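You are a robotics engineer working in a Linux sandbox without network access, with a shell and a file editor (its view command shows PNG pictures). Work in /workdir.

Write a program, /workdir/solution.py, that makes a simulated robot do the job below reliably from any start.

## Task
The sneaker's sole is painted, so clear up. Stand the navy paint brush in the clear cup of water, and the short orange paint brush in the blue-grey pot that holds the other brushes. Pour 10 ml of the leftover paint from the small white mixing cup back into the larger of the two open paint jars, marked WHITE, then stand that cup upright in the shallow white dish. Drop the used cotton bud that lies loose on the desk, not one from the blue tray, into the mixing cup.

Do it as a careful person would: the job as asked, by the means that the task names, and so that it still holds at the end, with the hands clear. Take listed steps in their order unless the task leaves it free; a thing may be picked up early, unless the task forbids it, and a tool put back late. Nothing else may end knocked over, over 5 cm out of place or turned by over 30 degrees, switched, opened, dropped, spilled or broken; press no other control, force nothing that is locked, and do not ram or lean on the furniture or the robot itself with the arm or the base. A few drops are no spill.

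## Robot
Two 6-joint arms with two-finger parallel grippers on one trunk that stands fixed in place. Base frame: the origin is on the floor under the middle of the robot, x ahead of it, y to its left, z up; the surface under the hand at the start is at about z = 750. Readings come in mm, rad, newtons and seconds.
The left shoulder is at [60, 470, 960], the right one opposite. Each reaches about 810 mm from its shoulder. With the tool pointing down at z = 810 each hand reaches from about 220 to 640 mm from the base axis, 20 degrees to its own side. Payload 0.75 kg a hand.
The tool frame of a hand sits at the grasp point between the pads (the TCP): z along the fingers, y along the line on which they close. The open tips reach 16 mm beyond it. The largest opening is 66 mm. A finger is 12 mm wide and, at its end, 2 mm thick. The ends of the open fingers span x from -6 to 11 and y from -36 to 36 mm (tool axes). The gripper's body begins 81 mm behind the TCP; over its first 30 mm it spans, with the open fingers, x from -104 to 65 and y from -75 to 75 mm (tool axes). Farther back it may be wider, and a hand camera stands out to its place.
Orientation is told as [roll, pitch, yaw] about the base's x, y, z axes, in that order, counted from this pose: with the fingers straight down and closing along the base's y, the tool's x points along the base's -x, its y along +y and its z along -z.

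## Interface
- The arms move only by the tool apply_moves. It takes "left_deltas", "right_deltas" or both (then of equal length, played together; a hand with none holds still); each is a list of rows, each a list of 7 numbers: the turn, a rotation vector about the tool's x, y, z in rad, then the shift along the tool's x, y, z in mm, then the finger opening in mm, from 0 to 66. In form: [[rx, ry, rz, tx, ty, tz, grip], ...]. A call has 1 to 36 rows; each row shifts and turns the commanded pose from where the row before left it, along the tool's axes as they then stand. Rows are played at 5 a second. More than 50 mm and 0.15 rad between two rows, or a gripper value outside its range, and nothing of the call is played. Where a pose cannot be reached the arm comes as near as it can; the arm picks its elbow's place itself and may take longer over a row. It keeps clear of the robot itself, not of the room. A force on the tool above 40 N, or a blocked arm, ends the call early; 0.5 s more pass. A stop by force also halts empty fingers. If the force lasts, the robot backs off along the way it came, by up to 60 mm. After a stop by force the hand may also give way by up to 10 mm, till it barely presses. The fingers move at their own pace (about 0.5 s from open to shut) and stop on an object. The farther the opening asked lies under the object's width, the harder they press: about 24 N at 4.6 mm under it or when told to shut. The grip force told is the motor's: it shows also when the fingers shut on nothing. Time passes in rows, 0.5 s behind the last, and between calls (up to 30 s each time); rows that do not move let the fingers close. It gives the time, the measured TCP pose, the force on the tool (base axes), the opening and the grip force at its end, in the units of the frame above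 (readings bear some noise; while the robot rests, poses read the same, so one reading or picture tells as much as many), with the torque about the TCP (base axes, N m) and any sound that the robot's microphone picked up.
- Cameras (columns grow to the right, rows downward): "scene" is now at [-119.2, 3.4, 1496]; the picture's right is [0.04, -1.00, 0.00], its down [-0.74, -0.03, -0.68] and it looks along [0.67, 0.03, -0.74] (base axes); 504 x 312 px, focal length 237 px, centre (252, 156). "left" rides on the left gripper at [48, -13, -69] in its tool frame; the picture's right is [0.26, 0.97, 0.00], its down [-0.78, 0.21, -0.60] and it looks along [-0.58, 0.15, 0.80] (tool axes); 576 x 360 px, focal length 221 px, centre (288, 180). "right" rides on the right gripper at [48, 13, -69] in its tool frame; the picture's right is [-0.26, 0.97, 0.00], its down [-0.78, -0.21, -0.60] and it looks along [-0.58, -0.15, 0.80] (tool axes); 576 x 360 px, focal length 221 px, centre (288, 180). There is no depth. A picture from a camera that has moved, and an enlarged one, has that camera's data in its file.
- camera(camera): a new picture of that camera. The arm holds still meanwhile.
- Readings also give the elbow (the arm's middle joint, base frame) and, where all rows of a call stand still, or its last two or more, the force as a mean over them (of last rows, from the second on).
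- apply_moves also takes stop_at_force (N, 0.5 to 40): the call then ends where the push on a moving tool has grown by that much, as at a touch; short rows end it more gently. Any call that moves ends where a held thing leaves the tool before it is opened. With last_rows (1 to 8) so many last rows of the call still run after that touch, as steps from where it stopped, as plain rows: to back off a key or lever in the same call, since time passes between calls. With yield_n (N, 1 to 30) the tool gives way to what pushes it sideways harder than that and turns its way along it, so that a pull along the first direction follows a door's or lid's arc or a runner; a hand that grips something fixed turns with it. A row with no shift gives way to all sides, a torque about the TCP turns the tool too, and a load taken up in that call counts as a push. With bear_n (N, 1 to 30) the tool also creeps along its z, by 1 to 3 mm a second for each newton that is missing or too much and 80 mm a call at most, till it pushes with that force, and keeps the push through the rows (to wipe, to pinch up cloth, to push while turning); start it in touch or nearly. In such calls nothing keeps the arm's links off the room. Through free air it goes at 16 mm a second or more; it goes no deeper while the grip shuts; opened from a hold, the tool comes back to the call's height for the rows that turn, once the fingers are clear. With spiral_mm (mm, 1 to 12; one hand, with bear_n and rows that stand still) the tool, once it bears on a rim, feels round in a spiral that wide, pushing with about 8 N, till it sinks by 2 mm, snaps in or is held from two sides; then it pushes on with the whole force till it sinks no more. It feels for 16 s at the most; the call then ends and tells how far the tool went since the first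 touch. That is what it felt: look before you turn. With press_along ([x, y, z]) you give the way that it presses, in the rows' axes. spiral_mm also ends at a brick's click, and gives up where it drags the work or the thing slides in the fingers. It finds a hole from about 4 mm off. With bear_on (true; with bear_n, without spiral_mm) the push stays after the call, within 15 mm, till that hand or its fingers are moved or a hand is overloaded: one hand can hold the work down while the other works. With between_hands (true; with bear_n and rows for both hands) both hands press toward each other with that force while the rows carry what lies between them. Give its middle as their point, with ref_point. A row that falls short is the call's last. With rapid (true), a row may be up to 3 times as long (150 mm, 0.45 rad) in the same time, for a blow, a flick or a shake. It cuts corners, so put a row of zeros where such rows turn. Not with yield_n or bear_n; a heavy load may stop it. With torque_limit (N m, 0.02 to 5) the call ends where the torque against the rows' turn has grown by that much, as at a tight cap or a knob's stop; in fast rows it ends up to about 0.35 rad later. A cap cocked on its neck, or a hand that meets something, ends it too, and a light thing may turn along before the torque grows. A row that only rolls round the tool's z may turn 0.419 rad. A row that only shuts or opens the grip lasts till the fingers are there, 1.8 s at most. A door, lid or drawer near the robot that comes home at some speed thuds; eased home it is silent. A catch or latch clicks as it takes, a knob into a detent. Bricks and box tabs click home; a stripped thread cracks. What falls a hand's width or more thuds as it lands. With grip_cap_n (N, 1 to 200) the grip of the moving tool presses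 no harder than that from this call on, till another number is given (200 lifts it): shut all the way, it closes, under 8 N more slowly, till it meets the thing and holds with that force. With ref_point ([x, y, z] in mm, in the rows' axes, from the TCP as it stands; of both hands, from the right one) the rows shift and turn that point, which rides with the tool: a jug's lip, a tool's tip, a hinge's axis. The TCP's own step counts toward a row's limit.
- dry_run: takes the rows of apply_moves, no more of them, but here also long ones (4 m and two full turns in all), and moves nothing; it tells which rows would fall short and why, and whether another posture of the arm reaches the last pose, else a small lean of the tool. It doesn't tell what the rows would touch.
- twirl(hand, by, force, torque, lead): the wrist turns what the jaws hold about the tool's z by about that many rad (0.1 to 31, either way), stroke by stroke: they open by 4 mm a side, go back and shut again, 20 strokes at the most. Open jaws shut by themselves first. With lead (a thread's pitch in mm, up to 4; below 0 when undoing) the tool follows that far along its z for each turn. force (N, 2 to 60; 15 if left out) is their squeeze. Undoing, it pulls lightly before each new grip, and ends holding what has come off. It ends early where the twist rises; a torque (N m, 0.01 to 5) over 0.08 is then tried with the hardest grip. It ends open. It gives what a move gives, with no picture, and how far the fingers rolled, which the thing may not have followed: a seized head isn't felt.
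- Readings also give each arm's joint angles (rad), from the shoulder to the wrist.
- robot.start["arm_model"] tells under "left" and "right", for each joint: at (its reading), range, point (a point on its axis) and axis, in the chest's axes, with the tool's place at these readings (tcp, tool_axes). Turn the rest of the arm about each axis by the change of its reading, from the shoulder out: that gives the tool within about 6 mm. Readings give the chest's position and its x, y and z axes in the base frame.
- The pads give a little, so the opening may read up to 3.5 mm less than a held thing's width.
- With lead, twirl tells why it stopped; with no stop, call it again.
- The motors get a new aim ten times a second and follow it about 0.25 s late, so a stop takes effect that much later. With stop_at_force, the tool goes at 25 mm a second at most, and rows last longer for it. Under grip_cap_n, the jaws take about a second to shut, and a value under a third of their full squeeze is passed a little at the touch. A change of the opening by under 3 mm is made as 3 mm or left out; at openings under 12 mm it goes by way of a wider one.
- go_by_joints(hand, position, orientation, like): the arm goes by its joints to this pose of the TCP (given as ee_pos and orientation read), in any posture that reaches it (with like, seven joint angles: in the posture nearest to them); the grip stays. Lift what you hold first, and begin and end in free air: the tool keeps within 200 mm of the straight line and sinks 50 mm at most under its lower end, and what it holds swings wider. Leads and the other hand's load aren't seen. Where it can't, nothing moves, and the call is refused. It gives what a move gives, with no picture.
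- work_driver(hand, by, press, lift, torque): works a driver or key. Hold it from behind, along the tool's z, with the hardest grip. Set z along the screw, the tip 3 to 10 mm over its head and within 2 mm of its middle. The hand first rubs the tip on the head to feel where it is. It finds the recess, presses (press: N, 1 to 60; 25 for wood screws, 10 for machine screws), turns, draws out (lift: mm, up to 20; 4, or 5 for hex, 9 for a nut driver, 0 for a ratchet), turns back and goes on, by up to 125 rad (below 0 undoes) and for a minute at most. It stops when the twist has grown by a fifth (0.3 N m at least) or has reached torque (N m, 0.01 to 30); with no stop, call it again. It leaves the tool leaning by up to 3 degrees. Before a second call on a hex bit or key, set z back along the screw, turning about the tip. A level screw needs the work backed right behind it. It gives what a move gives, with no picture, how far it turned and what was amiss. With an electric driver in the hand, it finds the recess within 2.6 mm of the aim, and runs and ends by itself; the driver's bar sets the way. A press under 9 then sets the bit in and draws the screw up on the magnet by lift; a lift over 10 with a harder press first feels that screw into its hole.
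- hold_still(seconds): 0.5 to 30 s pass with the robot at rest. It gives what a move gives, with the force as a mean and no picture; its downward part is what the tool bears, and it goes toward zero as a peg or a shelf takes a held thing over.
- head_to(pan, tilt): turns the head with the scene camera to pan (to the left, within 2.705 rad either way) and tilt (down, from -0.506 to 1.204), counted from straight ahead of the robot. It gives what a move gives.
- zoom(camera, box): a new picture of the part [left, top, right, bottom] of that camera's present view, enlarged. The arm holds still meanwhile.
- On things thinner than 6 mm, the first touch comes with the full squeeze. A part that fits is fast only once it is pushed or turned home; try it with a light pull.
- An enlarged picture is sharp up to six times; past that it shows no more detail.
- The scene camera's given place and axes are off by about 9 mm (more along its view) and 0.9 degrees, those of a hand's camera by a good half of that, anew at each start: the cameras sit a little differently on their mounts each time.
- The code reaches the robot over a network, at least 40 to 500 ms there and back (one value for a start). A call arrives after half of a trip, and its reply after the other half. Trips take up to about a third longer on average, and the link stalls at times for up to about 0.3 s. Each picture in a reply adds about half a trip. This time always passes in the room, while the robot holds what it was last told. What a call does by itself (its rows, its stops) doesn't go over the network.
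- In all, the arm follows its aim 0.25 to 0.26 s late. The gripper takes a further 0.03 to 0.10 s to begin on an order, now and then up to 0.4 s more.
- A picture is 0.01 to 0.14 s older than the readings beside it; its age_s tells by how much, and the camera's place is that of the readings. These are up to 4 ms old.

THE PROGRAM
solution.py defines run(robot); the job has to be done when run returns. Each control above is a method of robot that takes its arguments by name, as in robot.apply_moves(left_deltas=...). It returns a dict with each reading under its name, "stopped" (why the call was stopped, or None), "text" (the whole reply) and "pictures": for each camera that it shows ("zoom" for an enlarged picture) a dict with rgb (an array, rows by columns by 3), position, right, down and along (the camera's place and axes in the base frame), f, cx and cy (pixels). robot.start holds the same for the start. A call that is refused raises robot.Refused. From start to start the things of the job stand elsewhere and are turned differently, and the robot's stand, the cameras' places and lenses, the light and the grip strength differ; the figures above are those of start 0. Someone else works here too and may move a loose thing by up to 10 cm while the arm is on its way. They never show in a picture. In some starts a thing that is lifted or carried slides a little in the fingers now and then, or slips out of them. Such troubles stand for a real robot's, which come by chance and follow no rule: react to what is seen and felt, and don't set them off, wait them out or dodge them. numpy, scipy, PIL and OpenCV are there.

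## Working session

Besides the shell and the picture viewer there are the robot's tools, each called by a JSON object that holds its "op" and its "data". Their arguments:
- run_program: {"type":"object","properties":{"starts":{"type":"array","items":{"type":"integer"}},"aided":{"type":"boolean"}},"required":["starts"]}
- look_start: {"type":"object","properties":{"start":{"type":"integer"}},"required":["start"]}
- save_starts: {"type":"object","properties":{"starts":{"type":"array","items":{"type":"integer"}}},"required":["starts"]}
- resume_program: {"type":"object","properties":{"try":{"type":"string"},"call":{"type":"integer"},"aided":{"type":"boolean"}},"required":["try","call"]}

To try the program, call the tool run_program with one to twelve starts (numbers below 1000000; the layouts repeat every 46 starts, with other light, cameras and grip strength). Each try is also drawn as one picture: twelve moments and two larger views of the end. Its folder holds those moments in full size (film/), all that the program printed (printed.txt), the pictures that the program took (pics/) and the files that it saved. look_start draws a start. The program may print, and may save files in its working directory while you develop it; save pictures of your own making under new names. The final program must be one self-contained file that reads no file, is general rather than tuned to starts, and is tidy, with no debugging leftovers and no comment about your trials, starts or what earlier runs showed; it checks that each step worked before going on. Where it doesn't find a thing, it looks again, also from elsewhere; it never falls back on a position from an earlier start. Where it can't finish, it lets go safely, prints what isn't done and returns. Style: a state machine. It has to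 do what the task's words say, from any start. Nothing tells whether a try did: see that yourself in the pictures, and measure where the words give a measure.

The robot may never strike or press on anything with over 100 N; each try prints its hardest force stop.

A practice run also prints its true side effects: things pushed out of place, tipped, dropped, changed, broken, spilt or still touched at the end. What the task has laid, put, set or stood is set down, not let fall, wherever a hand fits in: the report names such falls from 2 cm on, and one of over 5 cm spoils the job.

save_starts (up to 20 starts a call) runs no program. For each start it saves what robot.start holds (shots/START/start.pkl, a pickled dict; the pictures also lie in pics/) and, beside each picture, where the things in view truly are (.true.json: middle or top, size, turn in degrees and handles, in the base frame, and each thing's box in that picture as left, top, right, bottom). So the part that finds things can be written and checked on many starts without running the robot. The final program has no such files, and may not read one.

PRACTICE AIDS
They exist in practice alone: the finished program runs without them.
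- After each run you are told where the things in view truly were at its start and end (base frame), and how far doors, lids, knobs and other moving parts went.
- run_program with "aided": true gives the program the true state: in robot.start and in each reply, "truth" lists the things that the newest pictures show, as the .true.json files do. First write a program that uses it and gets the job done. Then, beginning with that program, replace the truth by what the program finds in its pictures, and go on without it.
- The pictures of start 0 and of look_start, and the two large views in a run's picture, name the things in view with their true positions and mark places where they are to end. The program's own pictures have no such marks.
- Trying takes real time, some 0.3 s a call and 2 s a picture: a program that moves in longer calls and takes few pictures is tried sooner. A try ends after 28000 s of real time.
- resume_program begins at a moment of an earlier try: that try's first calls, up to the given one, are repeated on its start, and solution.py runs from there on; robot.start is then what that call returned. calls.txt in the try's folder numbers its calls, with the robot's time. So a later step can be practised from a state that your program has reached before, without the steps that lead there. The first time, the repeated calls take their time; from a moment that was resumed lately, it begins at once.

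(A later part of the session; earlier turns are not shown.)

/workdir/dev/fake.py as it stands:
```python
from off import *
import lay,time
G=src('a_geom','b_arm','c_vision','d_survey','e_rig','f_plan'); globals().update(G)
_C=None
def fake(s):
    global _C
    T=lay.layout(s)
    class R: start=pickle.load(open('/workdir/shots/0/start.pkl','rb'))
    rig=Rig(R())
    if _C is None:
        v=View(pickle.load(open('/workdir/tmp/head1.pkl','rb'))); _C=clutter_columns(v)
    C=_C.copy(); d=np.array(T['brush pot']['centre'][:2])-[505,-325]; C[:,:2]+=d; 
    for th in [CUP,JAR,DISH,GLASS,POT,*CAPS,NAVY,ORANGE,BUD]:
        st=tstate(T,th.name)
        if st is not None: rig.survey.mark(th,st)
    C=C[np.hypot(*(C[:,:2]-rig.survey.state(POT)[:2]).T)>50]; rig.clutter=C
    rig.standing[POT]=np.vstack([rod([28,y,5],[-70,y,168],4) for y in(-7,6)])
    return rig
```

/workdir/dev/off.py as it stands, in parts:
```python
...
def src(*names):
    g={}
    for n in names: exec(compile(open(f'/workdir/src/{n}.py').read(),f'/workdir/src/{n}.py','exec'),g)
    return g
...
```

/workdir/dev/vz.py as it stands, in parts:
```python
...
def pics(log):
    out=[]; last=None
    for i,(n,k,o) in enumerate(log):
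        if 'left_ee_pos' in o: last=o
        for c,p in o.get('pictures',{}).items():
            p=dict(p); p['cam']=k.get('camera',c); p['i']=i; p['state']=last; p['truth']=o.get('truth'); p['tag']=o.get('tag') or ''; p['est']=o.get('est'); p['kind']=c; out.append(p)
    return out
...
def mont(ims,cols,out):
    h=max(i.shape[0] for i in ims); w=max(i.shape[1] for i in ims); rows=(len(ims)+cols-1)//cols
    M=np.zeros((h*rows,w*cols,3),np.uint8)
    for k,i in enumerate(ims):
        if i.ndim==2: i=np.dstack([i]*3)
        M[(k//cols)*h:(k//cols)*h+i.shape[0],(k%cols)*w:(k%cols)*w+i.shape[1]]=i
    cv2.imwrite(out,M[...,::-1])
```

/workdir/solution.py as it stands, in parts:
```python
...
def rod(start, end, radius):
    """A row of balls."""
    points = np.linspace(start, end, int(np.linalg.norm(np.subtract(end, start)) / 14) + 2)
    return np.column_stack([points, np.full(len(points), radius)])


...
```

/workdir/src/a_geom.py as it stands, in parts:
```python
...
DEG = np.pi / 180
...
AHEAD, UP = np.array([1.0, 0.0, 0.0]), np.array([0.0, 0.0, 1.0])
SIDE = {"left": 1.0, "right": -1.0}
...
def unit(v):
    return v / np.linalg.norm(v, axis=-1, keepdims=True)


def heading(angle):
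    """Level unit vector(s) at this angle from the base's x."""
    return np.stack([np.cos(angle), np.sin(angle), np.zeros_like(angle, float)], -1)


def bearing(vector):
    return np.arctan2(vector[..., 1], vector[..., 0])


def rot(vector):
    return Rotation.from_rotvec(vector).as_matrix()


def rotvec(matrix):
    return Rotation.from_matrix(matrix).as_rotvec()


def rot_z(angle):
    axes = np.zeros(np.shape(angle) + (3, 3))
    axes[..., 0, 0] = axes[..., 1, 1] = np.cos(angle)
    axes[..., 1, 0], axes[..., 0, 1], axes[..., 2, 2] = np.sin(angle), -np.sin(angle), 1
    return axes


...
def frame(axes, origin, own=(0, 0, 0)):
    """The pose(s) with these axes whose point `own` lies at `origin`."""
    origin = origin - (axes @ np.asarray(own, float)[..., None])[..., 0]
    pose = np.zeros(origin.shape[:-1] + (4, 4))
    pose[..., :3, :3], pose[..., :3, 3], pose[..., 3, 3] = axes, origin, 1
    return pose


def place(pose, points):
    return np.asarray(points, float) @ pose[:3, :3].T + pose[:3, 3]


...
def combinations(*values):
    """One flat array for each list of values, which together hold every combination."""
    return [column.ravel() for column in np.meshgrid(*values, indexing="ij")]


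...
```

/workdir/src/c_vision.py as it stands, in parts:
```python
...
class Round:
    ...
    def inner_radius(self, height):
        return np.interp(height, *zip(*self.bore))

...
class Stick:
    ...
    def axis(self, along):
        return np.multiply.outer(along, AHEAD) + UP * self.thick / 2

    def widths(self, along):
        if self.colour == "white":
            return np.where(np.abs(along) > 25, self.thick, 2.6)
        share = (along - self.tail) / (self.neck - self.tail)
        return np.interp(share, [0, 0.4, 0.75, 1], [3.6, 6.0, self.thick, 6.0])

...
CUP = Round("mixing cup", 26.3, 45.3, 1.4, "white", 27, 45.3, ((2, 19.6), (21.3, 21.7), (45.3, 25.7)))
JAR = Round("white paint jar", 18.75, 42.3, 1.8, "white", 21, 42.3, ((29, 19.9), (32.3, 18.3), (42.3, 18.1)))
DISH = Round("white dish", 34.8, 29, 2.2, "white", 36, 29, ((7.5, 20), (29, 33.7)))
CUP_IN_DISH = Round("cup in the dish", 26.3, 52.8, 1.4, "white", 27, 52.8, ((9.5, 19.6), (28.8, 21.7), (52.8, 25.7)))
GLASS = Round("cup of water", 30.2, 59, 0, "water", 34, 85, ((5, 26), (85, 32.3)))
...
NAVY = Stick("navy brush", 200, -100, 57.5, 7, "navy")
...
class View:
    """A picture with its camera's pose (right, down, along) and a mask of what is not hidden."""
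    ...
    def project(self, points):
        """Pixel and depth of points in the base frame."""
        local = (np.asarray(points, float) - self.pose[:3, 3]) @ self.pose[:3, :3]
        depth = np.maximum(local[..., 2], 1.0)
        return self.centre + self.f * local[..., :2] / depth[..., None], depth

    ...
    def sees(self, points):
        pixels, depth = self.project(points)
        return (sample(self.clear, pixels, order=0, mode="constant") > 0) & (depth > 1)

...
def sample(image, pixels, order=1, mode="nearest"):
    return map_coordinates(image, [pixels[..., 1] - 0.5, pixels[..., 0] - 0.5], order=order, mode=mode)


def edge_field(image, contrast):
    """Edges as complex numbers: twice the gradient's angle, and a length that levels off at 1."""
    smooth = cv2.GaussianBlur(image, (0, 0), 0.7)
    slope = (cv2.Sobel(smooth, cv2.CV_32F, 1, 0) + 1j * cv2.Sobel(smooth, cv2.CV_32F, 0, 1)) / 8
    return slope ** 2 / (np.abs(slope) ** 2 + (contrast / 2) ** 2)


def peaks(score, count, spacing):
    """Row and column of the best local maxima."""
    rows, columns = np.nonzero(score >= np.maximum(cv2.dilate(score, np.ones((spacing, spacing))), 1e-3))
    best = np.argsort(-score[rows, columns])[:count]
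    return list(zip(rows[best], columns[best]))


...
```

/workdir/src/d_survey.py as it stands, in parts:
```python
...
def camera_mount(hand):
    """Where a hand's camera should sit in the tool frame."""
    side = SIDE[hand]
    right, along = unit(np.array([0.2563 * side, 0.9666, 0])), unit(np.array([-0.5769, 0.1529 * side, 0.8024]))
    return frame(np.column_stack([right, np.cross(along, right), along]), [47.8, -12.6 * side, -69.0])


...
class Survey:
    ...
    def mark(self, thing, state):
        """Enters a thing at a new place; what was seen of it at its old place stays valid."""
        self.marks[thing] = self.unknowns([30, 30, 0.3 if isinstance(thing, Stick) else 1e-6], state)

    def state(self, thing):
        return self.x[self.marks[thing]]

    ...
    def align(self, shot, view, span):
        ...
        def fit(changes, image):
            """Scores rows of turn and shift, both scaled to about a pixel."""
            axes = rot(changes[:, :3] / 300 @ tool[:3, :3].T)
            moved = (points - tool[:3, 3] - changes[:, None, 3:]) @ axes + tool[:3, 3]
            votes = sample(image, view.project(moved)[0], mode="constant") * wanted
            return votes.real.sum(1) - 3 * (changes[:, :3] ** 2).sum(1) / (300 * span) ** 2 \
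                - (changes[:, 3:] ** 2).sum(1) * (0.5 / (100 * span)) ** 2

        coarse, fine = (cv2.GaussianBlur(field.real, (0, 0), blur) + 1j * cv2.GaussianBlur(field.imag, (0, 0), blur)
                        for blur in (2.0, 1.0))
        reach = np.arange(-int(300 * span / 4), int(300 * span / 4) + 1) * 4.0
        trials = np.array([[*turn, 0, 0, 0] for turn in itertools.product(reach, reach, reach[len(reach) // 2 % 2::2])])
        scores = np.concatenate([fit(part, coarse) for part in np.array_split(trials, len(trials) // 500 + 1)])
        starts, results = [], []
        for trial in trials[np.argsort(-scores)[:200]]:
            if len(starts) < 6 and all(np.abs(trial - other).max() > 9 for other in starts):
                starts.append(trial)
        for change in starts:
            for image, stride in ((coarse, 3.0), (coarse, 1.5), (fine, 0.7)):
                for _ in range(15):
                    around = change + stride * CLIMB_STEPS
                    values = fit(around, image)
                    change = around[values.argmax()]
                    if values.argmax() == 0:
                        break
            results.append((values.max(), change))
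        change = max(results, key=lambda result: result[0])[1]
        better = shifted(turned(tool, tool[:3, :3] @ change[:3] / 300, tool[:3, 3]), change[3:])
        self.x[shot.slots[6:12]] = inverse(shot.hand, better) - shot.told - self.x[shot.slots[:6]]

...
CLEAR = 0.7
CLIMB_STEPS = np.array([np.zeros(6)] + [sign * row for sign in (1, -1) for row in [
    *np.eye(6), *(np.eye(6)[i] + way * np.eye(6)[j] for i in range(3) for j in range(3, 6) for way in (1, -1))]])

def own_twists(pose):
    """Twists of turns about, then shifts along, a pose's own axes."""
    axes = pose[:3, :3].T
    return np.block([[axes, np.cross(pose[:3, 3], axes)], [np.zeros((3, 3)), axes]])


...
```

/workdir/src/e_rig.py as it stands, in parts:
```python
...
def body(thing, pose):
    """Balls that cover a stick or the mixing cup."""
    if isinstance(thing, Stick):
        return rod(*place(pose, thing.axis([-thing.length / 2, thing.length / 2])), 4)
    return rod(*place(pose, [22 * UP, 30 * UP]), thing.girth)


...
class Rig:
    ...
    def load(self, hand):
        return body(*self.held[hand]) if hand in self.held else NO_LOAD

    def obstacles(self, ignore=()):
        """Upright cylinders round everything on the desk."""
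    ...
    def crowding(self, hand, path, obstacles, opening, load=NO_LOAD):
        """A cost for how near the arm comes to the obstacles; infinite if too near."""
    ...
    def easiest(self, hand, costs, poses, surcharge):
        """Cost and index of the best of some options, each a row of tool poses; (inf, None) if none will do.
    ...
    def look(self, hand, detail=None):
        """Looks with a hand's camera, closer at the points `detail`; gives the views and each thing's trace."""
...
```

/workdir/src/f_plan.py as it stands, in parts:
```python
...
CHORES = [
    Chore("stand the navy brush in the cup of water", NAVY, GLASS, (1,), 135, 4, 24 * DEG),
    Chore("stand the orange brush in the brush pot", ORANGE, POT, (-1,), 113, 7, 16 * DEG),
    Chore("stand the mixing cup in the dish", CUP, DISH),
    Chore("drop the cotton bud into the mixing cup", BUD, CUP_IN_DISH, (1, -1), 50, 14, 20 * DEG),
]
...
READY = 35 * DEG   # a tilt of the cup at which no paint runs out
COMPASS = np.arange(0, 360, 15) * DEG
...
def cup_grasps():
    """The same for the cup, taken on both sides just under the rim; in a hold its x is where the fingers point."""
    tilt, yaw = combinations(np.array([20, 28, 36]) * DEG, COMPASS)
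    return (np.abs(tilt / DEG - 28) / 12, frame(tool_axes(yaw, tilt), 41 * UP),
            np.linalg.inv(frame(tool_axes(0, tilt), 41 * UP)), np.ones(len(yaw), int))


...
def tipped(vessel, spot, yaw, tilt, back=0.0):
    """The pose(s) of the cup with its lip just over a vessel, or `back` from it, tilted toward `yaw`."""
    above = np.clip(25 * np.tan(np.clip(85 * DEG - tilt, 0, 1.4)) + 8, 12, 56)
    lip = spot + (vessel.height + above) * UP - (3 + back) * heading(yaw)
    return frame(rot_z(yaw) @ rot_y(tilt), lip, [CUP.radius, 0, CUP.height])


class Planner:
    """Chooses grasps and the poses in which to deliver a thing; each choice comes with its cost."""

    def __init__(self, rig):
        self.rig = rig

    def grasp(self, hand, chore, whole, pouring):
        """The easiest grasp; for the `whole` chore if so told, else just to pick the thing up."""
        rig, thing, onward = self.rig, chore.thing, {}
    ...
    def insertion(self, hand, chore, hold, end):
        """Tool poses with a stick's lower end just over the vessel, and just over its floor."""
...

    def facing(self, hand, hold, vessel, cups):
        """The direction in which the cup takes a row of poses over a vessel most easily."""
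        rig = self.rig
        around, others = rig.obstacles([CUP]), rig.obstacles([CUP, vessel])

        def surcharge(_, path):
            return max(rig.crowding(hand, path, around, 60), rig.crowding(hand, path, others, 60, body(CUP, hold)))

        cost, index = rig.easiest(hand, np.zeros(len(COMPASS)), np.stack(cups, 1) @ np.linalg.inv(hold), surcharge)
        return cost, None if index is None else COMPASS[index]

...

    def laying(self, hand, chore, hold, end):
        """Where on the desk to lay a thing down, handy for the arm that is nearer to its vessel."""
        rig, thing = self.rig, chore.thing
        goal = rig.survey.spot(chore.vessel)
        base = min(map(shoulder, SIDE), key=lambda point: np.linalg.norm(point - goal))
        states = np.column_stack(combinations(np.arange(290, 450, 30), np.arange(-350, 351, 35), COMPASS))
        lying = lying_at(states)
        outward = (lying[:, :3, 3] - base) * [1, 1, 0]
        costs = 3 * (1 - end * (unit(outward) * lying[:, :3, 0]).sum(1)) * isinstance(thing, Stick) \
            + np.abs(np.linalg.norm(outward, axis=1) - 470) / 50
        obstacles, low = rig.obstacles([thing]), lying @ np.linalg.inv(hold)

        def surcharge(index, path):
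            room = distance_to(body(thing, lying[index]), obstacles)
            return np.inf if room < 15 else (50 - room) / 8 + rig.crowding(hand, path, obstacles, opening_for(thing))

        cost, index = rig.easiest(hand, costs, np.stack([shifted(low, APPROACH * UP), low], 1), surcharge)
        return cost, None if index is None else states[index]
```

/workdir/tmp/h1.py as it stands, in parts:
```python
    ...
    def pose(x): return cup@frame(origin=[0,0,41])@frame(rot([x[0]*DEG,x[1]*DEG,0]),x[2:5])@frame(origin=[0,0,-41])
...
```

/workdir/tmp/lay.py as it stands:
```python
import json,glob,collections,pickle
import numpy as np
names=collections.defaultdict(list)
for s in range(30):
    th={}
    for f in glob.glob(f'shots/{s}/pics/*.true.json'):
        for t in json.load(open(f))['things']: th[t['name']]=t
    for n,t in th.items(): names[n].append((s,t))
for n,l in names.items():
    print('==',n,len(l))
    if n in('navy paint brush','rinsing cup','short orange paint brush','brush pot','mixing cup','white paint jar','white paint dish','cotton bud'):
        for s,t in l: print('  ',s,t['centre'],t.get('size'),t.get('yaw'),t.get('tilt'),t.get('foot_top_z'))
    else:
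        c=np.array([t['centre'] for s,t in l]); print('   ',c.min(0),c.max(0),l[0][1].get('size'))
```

```bash
cd /workdir && cat dev/p1.py | head -60; ./py - <<'E'
import json,glob
T=json.load(open('shots/0/pics/000_right.true.json')) if glob.glob('shots/0/pics/000_right.true.json') else None
print(glob.glob('shots/0/pics/*'))
for t in T['things']:
    if 'brush' in t['name'] or 'bud' in t['name']: print(t)
E
```

```text
LOG=open('dbg.txt','w')
def dbg(*a): print(*a,file=LOG,flush=True)
def first_look(rig):
    r=rig.robot
    for h in SIDE: rig.arms[h].go_afresh(PARKED[h])
    r.head_to(pan=0,tilt=0.95); rig.wide=View(r.camera(camera='scene')['pictures']['scene'])
    r.tag='tile'; shot,v=rig.head_view(WORK_AREA); r.tag=''
    for th in [CUP,JAR,DISH,GLASS,POT,*CAPS,NAVY,ORANGE]:
        F=find(v,th,WORK_AREA)
        if F: rig.survey.mark(th,F[0][1])
    rig.survey.absorb(shot,[v]); rig.clutter=clutter_columns(v)
def run(robot):
    r=Rec(robot); rig=Rig(r); h='left'; arm=rig.arms[h]
    try:
        first_look(rig); S=rig.survey
        r.tag='cal'; rig.calibrate(h,np.mean([S.spot(t,30) for t in(CUP,JAR,DISH)],0)); S=rig.survey
        dbg('off',S.x[S.joints[h]]/DEG)
        def around(th,k=1.25): return place(lying_at(S.state(th)),th.outline()[0]*[k,k,1])
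        def levels(things):
          for th in things:
            for turn,tilt,d in((0,-12,150),(30,10,150),(-40,25,150)):
                rig.travel(h,rig.free_viewpoint(h,S.spot(th,35),turn*DEG,tilt*DEG,d,15)); r.tag='lev '+th.name
                V,seen=rig.look(h,np.vstack([around(th),around(th)-UP*45])); dbg(th.name,seen[th].quality,seen[th].shift,S.state(th)); r.log[-1][2]['est']=(V[-1].pose,S.state(th))
            r.tag='head '+th.name; rig.park(h); rig.enlarged('scene',rig.wide,S.spot(th,25)[None])
        levels((DISH,JAR,CUP))
        tau=28*DEG
        def cupframe(spot,yaw,theta):  # tool pose with the lip at spot
            T=frame(tool_axes(yaw,tau),spot-26.5*heading(yaw)-4*UP); return turned(T,theta*heading(yaw+np.pi/2),spot)
        def grasp(yaw): return frame(tool_axes(yaw,tau),S.spot(CUP,41))
        ob=rig.obstacles([CUP]); yaws=np.arange(0,360,10)*DEG
        def val(T,ob,op): q=rig.joints(h,T); return min(rig.clearance(h,q,ob,op),100*joint_room(q))
        yaw=max(yaws,key=lambda y:min(val(grasp(y),ob,66),val(shifted(grasp(y),UP*45),ob,66)))
        rig.travel(h,shifted(grasp(yaw),UP*45),within=2); r.tag='pre'; V,seen=rig.look(h); dbg('pre',seen[CUP].quality,seen[CUP].shift)
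        rig.slide(h,shifted(grasp(yaw),UP*25),within=1.5); rig.slide(h,grasp(yaw),6,within=1.5); dbg('at',rig.tool(h)[:3,3]-grasp(yaw)[:3,3],arm.force)
        r.tag='at'; rig.look(h); cup=lying_at(S.state(CUP))
        arm.set_grip(0,grip_cap_n=10); dbg('grip',arm.width,r.log[-1][2]['text']); r.tag='held'; r.camera(camera=h)
        hold=np.linalg.inv(rig.tool(h))@cup; del S.marks[CUP]
        rig.slide(h,shifted(rig.tool(h),UP*60),8); r.camera(camera=h); dbg('lifted',arm.width)
        rig.loads[h]=np.array([[*place(hold,[0,0,z]),27] for z in(20,30)])
        def pour(yaw,th): return cupframe(S.spot(JAR,42+np.clip(25*np.tan(np.clip(85*DEG-th,0,1.4))+8,12,56))-4*heading(yaw),yaw,th)
        ob=rig.obstacles(); yaw=max(yaws,key=lambda y:min(val(pour(y,t*DEG),ob,54) for t in(0,30,60,85))); dbg('pour yaw',yaw/DEG,[val(pour(yaw,t*DEG),ob,54) for t in(0,30,60,85)])
        rig.travel(h,pour(yaw,0),level=True)
        def tilt(a,b,step):
            path=[rig.joints(h,pour(yaw,t*DEG)) for t in np.linspace(a,b,12)]; arm.follow(paced(h,path,step)); 
        def snap(t,head=True):
            T=rig.tool(h); r.tag=f'pour {t}'; v=View(r.camera(camera=h)['pictures'][h]); r.log[-1][2]['est']=(T@S.mount(h),T@hold,S.state(JAR))
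            if head: rig.enlarged('scene',rig.wide,S.spot(JAR,45)[None])
            dbg(t,'clock',arm.clock,'tilt %.1f'%(np.arccos((T@hold)[2,2])/DEG),'lip err',T[:3,3]-pour(yaw,t*DEG)[:3,3],arm.width,r.log[-3][2]['text'][-120:] if 0 else '')
        prev=0
        for t in(30,45,55,60,64,67,70,73,76):
            tilt(prev,t,10); arm.rest(1.0); snap(t); prev=t
        arm.rest(5); snap(76); tilt(76,45,14); snap(45); tilt(45,0,14); snap(0)
        rig.travel(h,frame(tool_axes(yaw,tau),S.spot(DISH,41+50)),level=True,within=2)
        rig.slide(h,frame(tool_axes(yaw,tau),S.spot(DISH,41+7)),6,within=1.5); r.tag='set'; r.camera(camera=h); dbg('set',arm.force)
        arm.set_grip(66); rig.slide(h,shifted(rig.tool(h),UP*50),10); rig.loads[h]=NO_LOAD
        S.mark(CUP,S.state(DISH)); del S.marks[DISH]
        levels((JAR,CUP))
    finally:
        r.save(); pickle.dump({k:v for k,v in rig.survey.__dict__.items() if k in('x',)},open('sv.pkl','wb'))
['shots/0/pics/000_scene.png', 'shots/0/pics/000_left.json', 'shots/0/pics/000_left.png', 'shots/0/pics/000_scene.json', 'shots/0/pics/000_scene.true.json', 'shots/0/pics/000_right.true.json', 'shots/0/pics/000_right.png', 'shots/0/pics/000_left.true.json', 'shots/0/pics/000_right.json']
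{'name': 'navy paint brush', 'centre': [391.0, -273.0, 753.0], 'size': [200.0, 8.0, 7.0], 'yaw': 79.0, 'tilt': 0, 'foot_top_z': [749.0, 758.0], 'box': [185, 137, 279, 146]}
{'name': 'short orange paint brush', 'centre': [296.0, 21.0, 753.0], 'size': [150.0, 12.0, 7.0], 'yaw': 166.0, 'tilt': 1, 'foot_top_z': [749.0, 758.0], 'box': [366, 0, 383, 92]}
{'name': 'brush pot', 'centre': [505.0, -225.0, 800.0], 'size': [76.0, 76.0, 100.0], 'yaw': 180.0, 'tilt': 0, 'foot_top_z': [750.0, 850.0], 'box': [247, 165, 288, 222]}
{'name': 'cotton bud', 'centre': [514.0, 84.0, 752.0], 'size': [72.0, 5.0, 5.0], 'yaw': -163.0, 'tilt': 0, 'foot_top_z': [750.0, 755.0]}
{'name': 'red paint brush', 'centre': [485.0, -232.0, 838.0], 'size': [190.0, 13.0, 7.0], 'yaw': 179.0, 'tilt': 58, 'foot_top_z': [755.0, 920.0], 'box': [239, 195, 264, 209]}
{'name': 'yellow paint brush', 'centre': [484.0, -219.0, 837.0], 'size': [190.0, 7.0, 7.0], 'yaw': -178.0, 'tilt': 58, 'foot_top_z': [755.0, 920.0], 'box': [247, 195, 269, 207]}
```

```bash
cd /workdir && python - <<'E'
import re
p='src/f_plan.py'; s=open(p).read()
s=s.replace("""    tilt, yaw = combinations(np.array([20, 28, 36]) * DEG, COMPASS)
    return (np.abs(tilt / DEG - 28) / 12,""","""    tilt, yaw = combinations(np.array([28, 36, 44, 52]) * DEG, COMPASS)
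    return (((tilt / DEG - 32) / 20) ** 2,""")
a=s.index("    def facing("); b=s.index("    def laying(")
s=s[:a]+'''    def facing(self, hand, hold, vessel, working):
        """How the cup gets to a vessel most easily: the direction, and the pose from which it has a last look.

        `working` holds the cup's poses at the vessel, each for all directions.
        """
        rig, spot = self.rig, self.rig.survey.spot(vessel)
        around, others = rig.obstacles([CUP, DISH] if vessel is DISH else [CUP]), rig.obstacles([CUP, vessel])
        way, higher = combinations(range(len(COMPASS)), (0.0, 30.0, 60.0))
        ready = tipped(vessel, spot + np.outer(higher, UP), COMPASS[way], READY, 42 + vessel.radius + 1.2 * higher[:, None])
        cups = np.stack([upright(ready), ready, *(poses[way] for poses in working)], 1)

        def surcharge(_, path):
            return max(rig.crowding(hand, path, around, 52), rig.crowding(hand, path, others, 52, body(CUP, hold)))

        cost, index = rig.easiest(hand, higher / 40, cups @ np.linalg.inv(hold), surcharge)
        return cost, None if index is None else (COMPASS[way[index]], ready[index])

    def pour(self, hand, hold):
        spot = self.rig.survey.spot(JAR)
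        return self.facing(hand, hold, JAR, [tipped(JAR, spot, COMPASS, tilt) for tilt in (READY, 60 * DEG, 82 * DEG)])

    def setting(self, hand, hold):
        spot = self.rig.survey.spot(DISH)
        return self.facing(hand, hold, DISH, [frame(rot_z(COMPASS), spot + up * UP) for up in (50, DISH.bore[0][0])])

'''+s[b:]
s=s.replace('''class Planner:''','''def upright(cup):
    """The pose(s) of a tilted cup when set upright about its rim."""
    return frame(rot_z(bearing(cup[..., :3, 1]) - np.pi / 2), cup[..., :3, 3] + CUP.height * cup[..., :3, 2], CUP.height * UP)


class Planner:''')
open(p,'w').write(s)
E
cat > tmp/pl.py <<'E'
from fake import *
for s in eval(sys.argv[1]):
    rig=fake(s); P=Planner(rig); S=rig.survey; o=f'{s:2d}'; t0=time.time()
    for ch in CHORES:
        if ch.thing not in S.marks: continue
        for it in range(2):
            c,g=min((P.grasp(h,ch,True,True) for h in SIDE),key=lambda p:p[0])
            if c<14: break
            c0,g0=min((P.grasp(h,ch,False,True) for h in SIDE),key=lambda p:p[0])
            if g0 is None: o+=' | NONE'; g=None; break
            if c-c0<10: break
            cl,st=P.laying(g0.hand,ch,g0.hold,g0.end); o+=f' | RELAY({c:.1f}) {g0.hand[0]} {c0:.1f} lay {cl:.1f}'; S.mark(ch.thing,st)
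        if g is not None:
            o+=f' | {g.hand[0]} {c:.1f}'
            if isinstance(ch.thing,Stick):
                tool=P.insertion(g.hand,ch,g.hold,g.end)[1][1]; up=-g.end*(tool@g.hold)[:3,0]; az=np.arctan2(up[1],up[0]); o+=f' z{np.arccos(-tool[2,2])/DEG:.0f}'
                if ch.thing is NAVY: rig.standing[GLASS]=rod(-25*heading(az)+5*UP,87*heading(az)+171*UP,5)
            else: o+=' tau%.0f p%.1f s%.1f'%(np.arccos(-g.tool[2,2])/DEG,P.pour(g.hand,g.hold)[0],P.setting(g.hand,g.hold)[0])
        del S.marks[ch.thing]
        if ch.thing is CUP: S.mark(CUP_IN_DISH,S.state(DISH))
    print(o,' %.0fs'%(time.time()-t0),flush=True)
E
(./py tmp/pl.py "range(0,15)" > tmp/o1.txt & ./py tmp/pl.py "range(15,30)" > tmp/o2.txt; wait; cat tmp/o1.txt tmp/o2.txt)
```

```text
 0 | r 1.8 z52 | r 7.6 z65 | l 0.1 tau28 p0.0 s0.0 | l 4.3 z25  4s
 1 | r 1.8 z48 | r 3.7 z42 | l 0.1 tau28 p0.0 s0.0 | r 6.0 z42  3s
 2 | r 2.9 z77 | r 6.1 z65 | l 0.1 tau28 p0.0 s0.0 | l 3.5 z30  2s
 3 | r 2.7 z63 | r 5.5 z55 | l 0.5 tau36 p0.5 s0.0 | l 3.4 z30  2s
 4 | r 3.3 z66 | r 4.6 z34 | l 0.8 tau36 p0.7 s0.0 | RELAY(inf) r 10.6 lay 0.9 | l 3.2 z80  5s
 5 | r 1.6 z43 | r 6.5 z55 | l 3.3 tau44 p2.8 s0.1 | l 2.8 z40  5s
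 6 | r 1.0 z42 | r 8.4 z79 | l 0.3 tau28 p0.0 s0.2  2s
 7 | r 3.2 z63 | r 7.2 z73 | l 0.6 tau36 p0.5 s0.0 | l 3.2 z50  5s
 8 | r 2.0 z52 | r 10.3 z73 | l 0.3 tau36 p0.1 s0.0 | l 5.6 z30  3s
 9 | r 3.3 z87 | r 4.4 z53 | l 3.6 tau52 p1.4 s0.7 | r 3.1 z30  4s
10 | r 1.8 z52 | r 5.8 z73 | l 0.7 tau28 p0.2 s0.0 | r 3.5 z40  3s
11 | r 2.5 z62 | r 5.9 z65 | l 1.0 tau44 p0.7 s0.0 | l 3.2 z25  3s
12 | r 1.6 z52 | r 5.3 z42 | l 0.6 tau36 p0.2 s0.0 | r 9.8 z51  3s
13 | r 2.0 z45 | r 4.6 z34 | l 0.4 tau28 p0.2 s0.2 | r 3.9 z30  4s
14 | r 5.1 z87 | r 4.1 z29 | l 0.1 tau28 p0.0 s0.1 | l 4.0 z30  3s
15 | r 1.6 z55 | r 7.4 z76 | l 1.2 tau44 p0.8 s0.0 | l 4.2 z30  2s
16 | r 3.1 z76 | r 4.2 z45 | l 0.4 tau28 p0.1 s0.0 | l 3.3 z30  4s
17 | r 2.4 z48 | r 3.4 z42 | l 0.1 tau28 p0.1 s0.0 | l 3.7 z25  3s
18 | r 1.8 z52 | RELAY(inf) l 0.4 lay 2.4 | r 4.7 z55 | l 3.0 tau52 p1.1 s0.9  2s
19 | r 2.4 z58 | r 5.7 z55 | l 0.1 tau36 p0.0 s0.0 | l 6.5 z50  4s
20 | r 2.1 z52 | r 8.0 z65 | l 0.1 tau36 p0.0 s0.0 | l 3.4 z50  3s
21 | r 1.1 z45 | r 4.7 z55 | l 0.9 tau44 p0.5 s0.0 | l 3.5 z30  3s
22 | r 2.4 z77 | r 4.5 z63 | l 0.2 tau28 p0.0 s0.0 | l 4.9 z30  3s
23 | r 5.0 z85 | r 5.1 z55 | l 1.1 tau36 p1.0 s0.0 | l 7.2 z30  3s
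24 | r 2.6 z74 | r 4.6 z65 | l 1.2 tau52 p0.1 s0.1  2s
25 | l 1.1 z52 | r 5.3 z55 | l 0.0 tau36 p0.0 s0.0  1s
26 | r 1.2 z48 | RELAY(inf) r 0.7 lay 1.6 | r 3.9 z37 | l 1.5 tau44 p0.9 s0.0 | l 3.1 z40  5s
27 | r 1.1 z50 | r 9.6 z65 | l 0.1 tau28 p0.1 s0.0 | l 2.4 z30  4s
28 | r 3.9 z69 | r 4.0 z53 | l 0.3 tau36 p0.0 s0.0 | l 3.2 z30  4s
29 | r 1.2 z53 | r 7.3 z65 | l 0.2 tau28 p0.0 s0.0  1s
```

```bash
cd /workdir && cat > src/g_gauge.py <<'E'
# ---------------------------------------------------------------------------- close measurements

def contour(thing, eye):
    """Points on the edges that a stick or the cup shows to an eye, and the edges' directions; all in its own frame."""
    if isinstance(thing, Stick):
        along = np.arange(-thing.length / 2 + 1, thing.length / 2, 2)
        side = unit(np.cross(AHEAD, eye - thing.axis(0))) * thing.widths(along)[:, None] / 2
        return np.vstack([thing.axis(along) + side, thing.axis(along) - side]), np.tile(AHEAD, (2 * len(along), 1))
    foot, taper = 21.1, 0.13
    graze = np.arccos((foot + taper * eye[2]) / np.hypot(*eye[:2]))
    circle, near = heading(np.arange(48) * np.pi / 24), heading(bearing(eye) + np.linspace(-0.9, 0.9, 24) * graze)
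    sides = np.repeat(heading(bearing(eye) + np.array([graze, -graze])), 16, 0)
    heights = np.tile(np.linspace(3, 42, 16), 2)[:, None]
    return (np.vstack([thing.bore[-1][1] * circle + thing.height * UP, thing.girth * circle + thing.height * UP,
                       foot * near, (foot + taper * heights) * sides + heights * UP]),
            np.vstack([np.cross(UP, np.vstack([circle, circle, near])), taper * sides + UP]))


def fit_hold(view, thing, hold):
    """How clearly a picture that is posed in the tool frame shows a held thing, and at which pose."""
    own, tangents = contour(thing, place(np.linalg.inv(hold), view.pose[:3, 3]))
    points = place(hold, np.stack([own, own + 0.2 * tangents]))
    field = edge_field(view.log.mean(2), 0.06) * view.clear
    scale, spread = np.r_[[1.5 * DEG] * 3, 1, 1, 1], np.array([3, 25, 3, 12, 2, 12])

    def score(changes, image):
        axes = rot(changes[:, :3] * scale[:3]).transpose(0, 2, 1)
        pixels, ahead = view.project(points[:, None] @ axes + changes[:, None, 3:])[0]
        return edge_votes(image, pixels, ahead).mean(1) - 0.02 * ((changes / spread) ** 2).sum(1)

    fields = [blurred(field, blur) for blur in (4, 2, 0.7)]
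    trials = np.column_stack(combinations(0, np.arange(-24, 25, 2), 0, np.arange(-12, 13, 3), 0, np.arange(-12, 13, 3)))
    clarity, change = best_climb(score, trials * 1.0, fields, (1.0, 0.5, 0.15), 3)
    return clarity, frame(rot(change[:3] * scale[:3]), change[3:]) @ hold
E
python - <<'E'
p='/workdir/src/c_vision.py'; s=open(p).read()
s=s.replace('''def peaks(score''','''def blurred(field, blur):
    return cv2.GaussianBlur(field.real, (0, 0), blur) + 1j * cv2.GaussianBlur(field.imag, (0, 0), blur)


def edge_votes(field, pixels, ahead):
    """How well the edges at these pixels run toward the pixels `ahead`, from -1 to 1."""
    way = (ahead - pixels) @ [1, 1j] + 1e-9
    return -(sample(field, pixels, mode="constant") * np.conj(way) / way).real


CLIMB_STEPS = np.array([np.zeros(6)] + [sign * row for sign in (1, -1) for row in [
    *np.eye(6), *(np.eye(6)[i] + way * np.eye(6)[j] for i in range(3) for j in range(3, 6) for way in (1, -1))]])


def best_climb(score, trials, fields, strides, apart):
    """The best score and change (turn, shift) that is reached uphill from the best few trials, field by field."""
    scores = np.concatenate([score(part, fields[0]) for part in np.array_split(trials, len(trials) // 500 + 1)])
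    starts, results = [], []
    for trial in trials[np.argsort(-scores)[:200]]:
        if len(starts) < 6 and all(np.abs(trial - other).max() > apart for other in starts):
            starts.append(trial)
    for change in starts:
        for field, stride in zip(fields, strides):
            for _ in range(15):
                values = score(change + stride * CLIMB_STEPS, field)
                change = change + stride * CLIMB_STEPS[values.argmax()]
                if values.argmax() == 0:
                    break
        results.append((values.max(), change))
    return max(results, key=lambda result: result[0])


def peaks(score''')
open(p,'w').write(s)
p='/workdir/src/d_survey.py'; s=open(p).read()
a=s.index("        coarse, fine = (cv2.Gauss"); b=s.index("        better = shifted")
s=s[:a]+'''        reach = np.arange(-int(300 * span / 4), int(300 * span / 4) + 1) * 4.0
        trials = np.column_stack(combinations(reach, reach, reach[len(reach) // 2 % 2::2], 0, 0, 0))
        change = best_climb(fit, trials, [blurred(field, blur) for blur in (2, 2, 1)], (3, 1.5, 0.7), 9)[1]
'''+s[b:]
a=s.index("CLIMB_STEPS = "); b=s.index("\n\ndef own_twists")
s=s[:a]+s[b:]
open(p,'w').write(s)
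E
cat > tmp/h2.py <<'E'
from off import *
import time
G=src('a_geom','b_arm','c_vision','d_survey','e_rig','f_plan','g_gauge'); globals().update(G)
for run in sys.argv[1:]:
  for p in pics(load(run)):
    if p['tag'][:4]!='held' or not p['est']: continue
    cam,cup,_=p['est']; tool=cam@np.linalg.inv(camera_mount('left')); v=View(p); v.pose=camera_mount('left'); hold=np.linalg.inv(tool)@cup
    t0=time.time(); c,h=fit_hold(v,CUP,hold); D=h@np.linalg.inv(hold)
    print(run,p['tag'],'%.2f'%c,rotvec(D[:3,:3])/DEG,D[:3,3],'%.1fs'%(time.time()-t0))
E
./py tmp/h2.py 008_start1 008_start3
```

```text
008_start1 held 1 0.69 [0.53 0.08 1.05] [-0.55  0.15  0.9 ] 0.3s
008_start1 held 2 0.70 [0.75 0.08 1.5 ] [-0.2   0.15  1.7 ] 0.3s
008_start1 held 3 0.67 [ 0.   -1.5   0.15] [-0.55 -0.3   1.6 ] 0.3s
008_start1 held 4 0.66 [-0.23  0.3  -0.23] [-0.55  0.35  1.9 ] 0.3s
008_start1 held 5 0.65 [-0.   0.3  0.3] [-0.2  1.5  1.7] 0.3s
008_start1 held 6 0.65 [ 0.15 -0.    0.6 ] [-0.85 -1.5   1.  ] 0.3s
008_start3 held 1 0.55 [ 0.23 -0.22  0.  ] [0.3  1.85 0.4 ] 0.3s
008_start3 held 2 0.62 [  0.22 -13.5    0.68] [ 2.65  0.65 -1.5 ] 0.2s
008_start3 held 3 0.64 [ 0.45  0.45 -1.2 ] [ 0.65 -1.2   1.05] 0.2s
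008_start3 held 4 0.61 [0.98 0.97 0.45] [-0.5  -0.85  1.35] 0.2s
008_start3 held 5 0.40 [-2.4  24.53  2.4 ] [-1.45  1.1  -0.15] 0.1s
```

```bash
cd /workdir && cat >> src/g_gauge.py <<'E'


def paint_height(views, vessel, spot):
    """How clearly the pictures show the edge where the paint meets a vessel's wall, and how high it is."""
    (rim, wide), around = vessel.bore[-1], heading(np.arange(120) * 3 * DEG)
    heights, scores = np.arange(vessel.bore[0][0] - 8, rim - 3, 0.1), 0
    for view in views:
        gray = cv2.GaussianBlur(view.log.mean(2), (0, 0), 0.7)

        def brighter_inside(points):
            inner, outer = (sample(gray, view.project(points + way * around)[0]) for way in (-0.2, 0.2))
            return np.tanh((inner - outer) / 0.04) * view.sees(points)

        x, y, less = combinations(np.arange(-2, 2.1, 0.2), np.arange(-2, 2.1, 0.2), (0.1, 0.35))
        middles = spot + np.column_stack([x, y, np.full(len(x), rim)])
        middle = middles[brighter_inside(middles[:, None] + (wide - less)[:, None, None] * around).sum(1).argmin()]
        radii = vessel.inner_radius(heights) + np.array([[-0.3], [0], [0.3]])
        points = middle + np.outer(heights - rim, UP)[:, None] + radii[..., None, None] * around
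        sight = view.pose[:3, 3] - points
        at_rim = points + sight * (middle[2] - points[..., 2:]) / sight[..., 2:]
        scores += (brighter_inside(points) * (np.linalg.norm(at_rim - middle, axis=-1) < wide - 0.7)).mean(2).max(0)
    scores = gaussian_filter1d(scores / len(views), 1.5)
    return scores.max(), heights[scores.argmax()]
E
cat > tmp/l3.py <<'E'
from off import *
import collections,time
G=src('a_geom','b_arm','c_vision','d_survey','e_rig','f_plan','g_gauge'); globals().update(G)
for run in sys.argv[1:]:
    D=collections.OrderedDict()
    for p in pics(load(run)):
        if p['est'] and p['tag'][:3]=='lev': D.setdefault(p['tag'],[]).append(p)
    for tag,Q in sorted(D.items(),key=lambda t:('cup' in t[0],t[0])):
        th=CUP if 'cup' in tag else JAR; V=[]
        for p in Q: v=View(p); v.pose=p['est'][0]; V.append(v)
        sp=np.r_[Q[-1]['est'][1][:2],750]; r=[paint_height(W,th,sp) for W in [V]+[[v] for v in V]]
        print(run,tag[:12],'  '.join('%.2f %.1f'%(c,th.height-h) for c,h in r))
E
./py tmp/l3.py 008_start1 008_start2 008_start3 009_start2
```

```text
008_start1 lev 0 white  0.29 13.5  0.40 3.1  0.35 14.3  0.27 13.5
008_start1 lev 1 white  0.33 12.3  0.38 3.1  0.36 12.4  0.39 9.6
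008_start1 lev 2 white  0.30 9.5  0.39 3.2  0.37 11.3  0.42 8.7
008_start1 lev 3 white  0.37 7.7  0.37 3.3  0.42 8.6  0.38 7.8
008_start1 lev 4 white  0.38 7.0  0.39 3.1  0.42 7.1  0.36 6.8
008_start1 lev 5 white  0.40 3.9  0.34 4.0  0.48 3.2  0.38 4.0
008_start1 lev 0 mixing 0.76 24.1  1.00 23.0  0.72 23.7  0.58 24.2
008_start1 lev 1 mixing 0.73 27.3  0.99 25.8  0.68 27.4  0.53 27.3
008_start1 lev 2 mixing 0.66 28.8  0.82 27.5  0.63 29.0  0.58 27.5
008_start1 lev 3 mixing 0.63 29.5  0.74 30.9  0.70 29.5  0.58 29.3
008_start1 lev 4 mixing 0.49 31.8  0.59 32.8  0.58 31.9  0.34 32.1
008_start1 lev 5 mixing 0.48 33.7  0.61 34.7  0.53 33.9  0.43 32.7
008_start2 lev 0 white  0.27 4.9  0.39 3.3  0.34 13.3  0.24 10.1
008_start2 lev 1 white  0.31 9.7  0.34 3.1  0.38 10.2  0.30 9.7
008_start2 lev 2 white  0.41 7.5  0.48 9.6  0.41 7.5  0.40 7.8
008_start2 lev 3 white  0.42 7.0  0.47 7.3  0.41 6.2  0.38 6.0
008_start2 lev 4 white  0.41 4.1  0.40 4.3  0.42 4.0  0.42 3.7
008_start2 lev 5 white  0.40 4.0  0.50 5.4  0.42 3.2  0.38 3.1
008_start2 lev 0 mixing 0.73 24.1  0.98 23.2  0.65 24.1  0.57 23.6
008_start2 lev 1 mixing 0.65 25.5  0.84 25.4  0.57 25.6  0.55 25.4
008_start2 lev 2 mixing 0.67 28.0  0.83 28.0  0.63 27.9  0.56 28.6
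008_start2 lev 3 mixing 0.67 29.4  0.92 29.3  0.56 28.8  0.55 29.2
008_start2 lev 4 mixing 0.43 32.8  0.54 32.9  0.47 31.8  0.35 32.8
008_start2 lev 5 mixing 0.25 32.9  0.45 32.8  0.31 32.0  0.20 36.4
008_start3 lev 0 white  0.29 7.1  0.29 7.7  0.32 5.5  0.35 14.1
008_start3 lev 1 white  0.30 5.8  0.34 3.1  0.38 7.8  0.37 12.7
008_start3 lev 2 white  0.30 4.7  0.35 3.1  0.38 8.7  0.36 12.3
008_start3 lev 3 white  0.41 6.8  0.39 8.0  0.45 5.8  0.43 6.9
008_start3 lev 4 white  0.35 5.2  0.36 7.4  0.46 3.5  0.42 4.4
008_start3 lev 5 white  0.39 4.2  0.36 20.9  0.46 3.2  0.42 4.3
008_start3 lev 0 mixing 0.75 23.6  0.98 23.8  0.70 23.3  0.60 23.2
008_start3 lev 1 mixing 0.73 26.8  0.95 26.8  0.68 26.0  0.58 26.9
008_start3 lev 2 mixing 0.54 28.8  0.58 29.0  0.64 28.2  0.43 28.2
008_start3 lev 3 mixing 0.69 28.9  0.95 28.5  0.62 29.2  0.55 28.8
008_start3 lev 4 mixing 0.02 22.0  0.04 21.9  0.09 11.9  0.02 28.2
008_start3 lev 5 mixing 0.05 34.6  0.11 23.3  0.09 35.3  0.04 7.8
009_start2 lev 0 mixing 0.70 24.2  0.97 23.2  0.65 24.5  0.57 23.1
009_start2 lev 1 mixing 0.41 32.0  0.75 30.9  0.45 31.9  0.31 35.8
```

```bash
cd /workdir && cat > tmp/t.py <<'E'
from off import *
ims=[]
for run in ['008_start1','008_start2','008_start3']:
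    P=[p for p in pics(load(run)) if p['est'] and p['tag'][:3]=='lev' and 'jar' in p['tag'] and p['tag'][4] in '04']
    ims+=[p['rgb'][20:340,130:446] for p in P]
mont(ims,6,'tmp/a.png')
E
./py tmp/t.py
```

```text
(no output)
```

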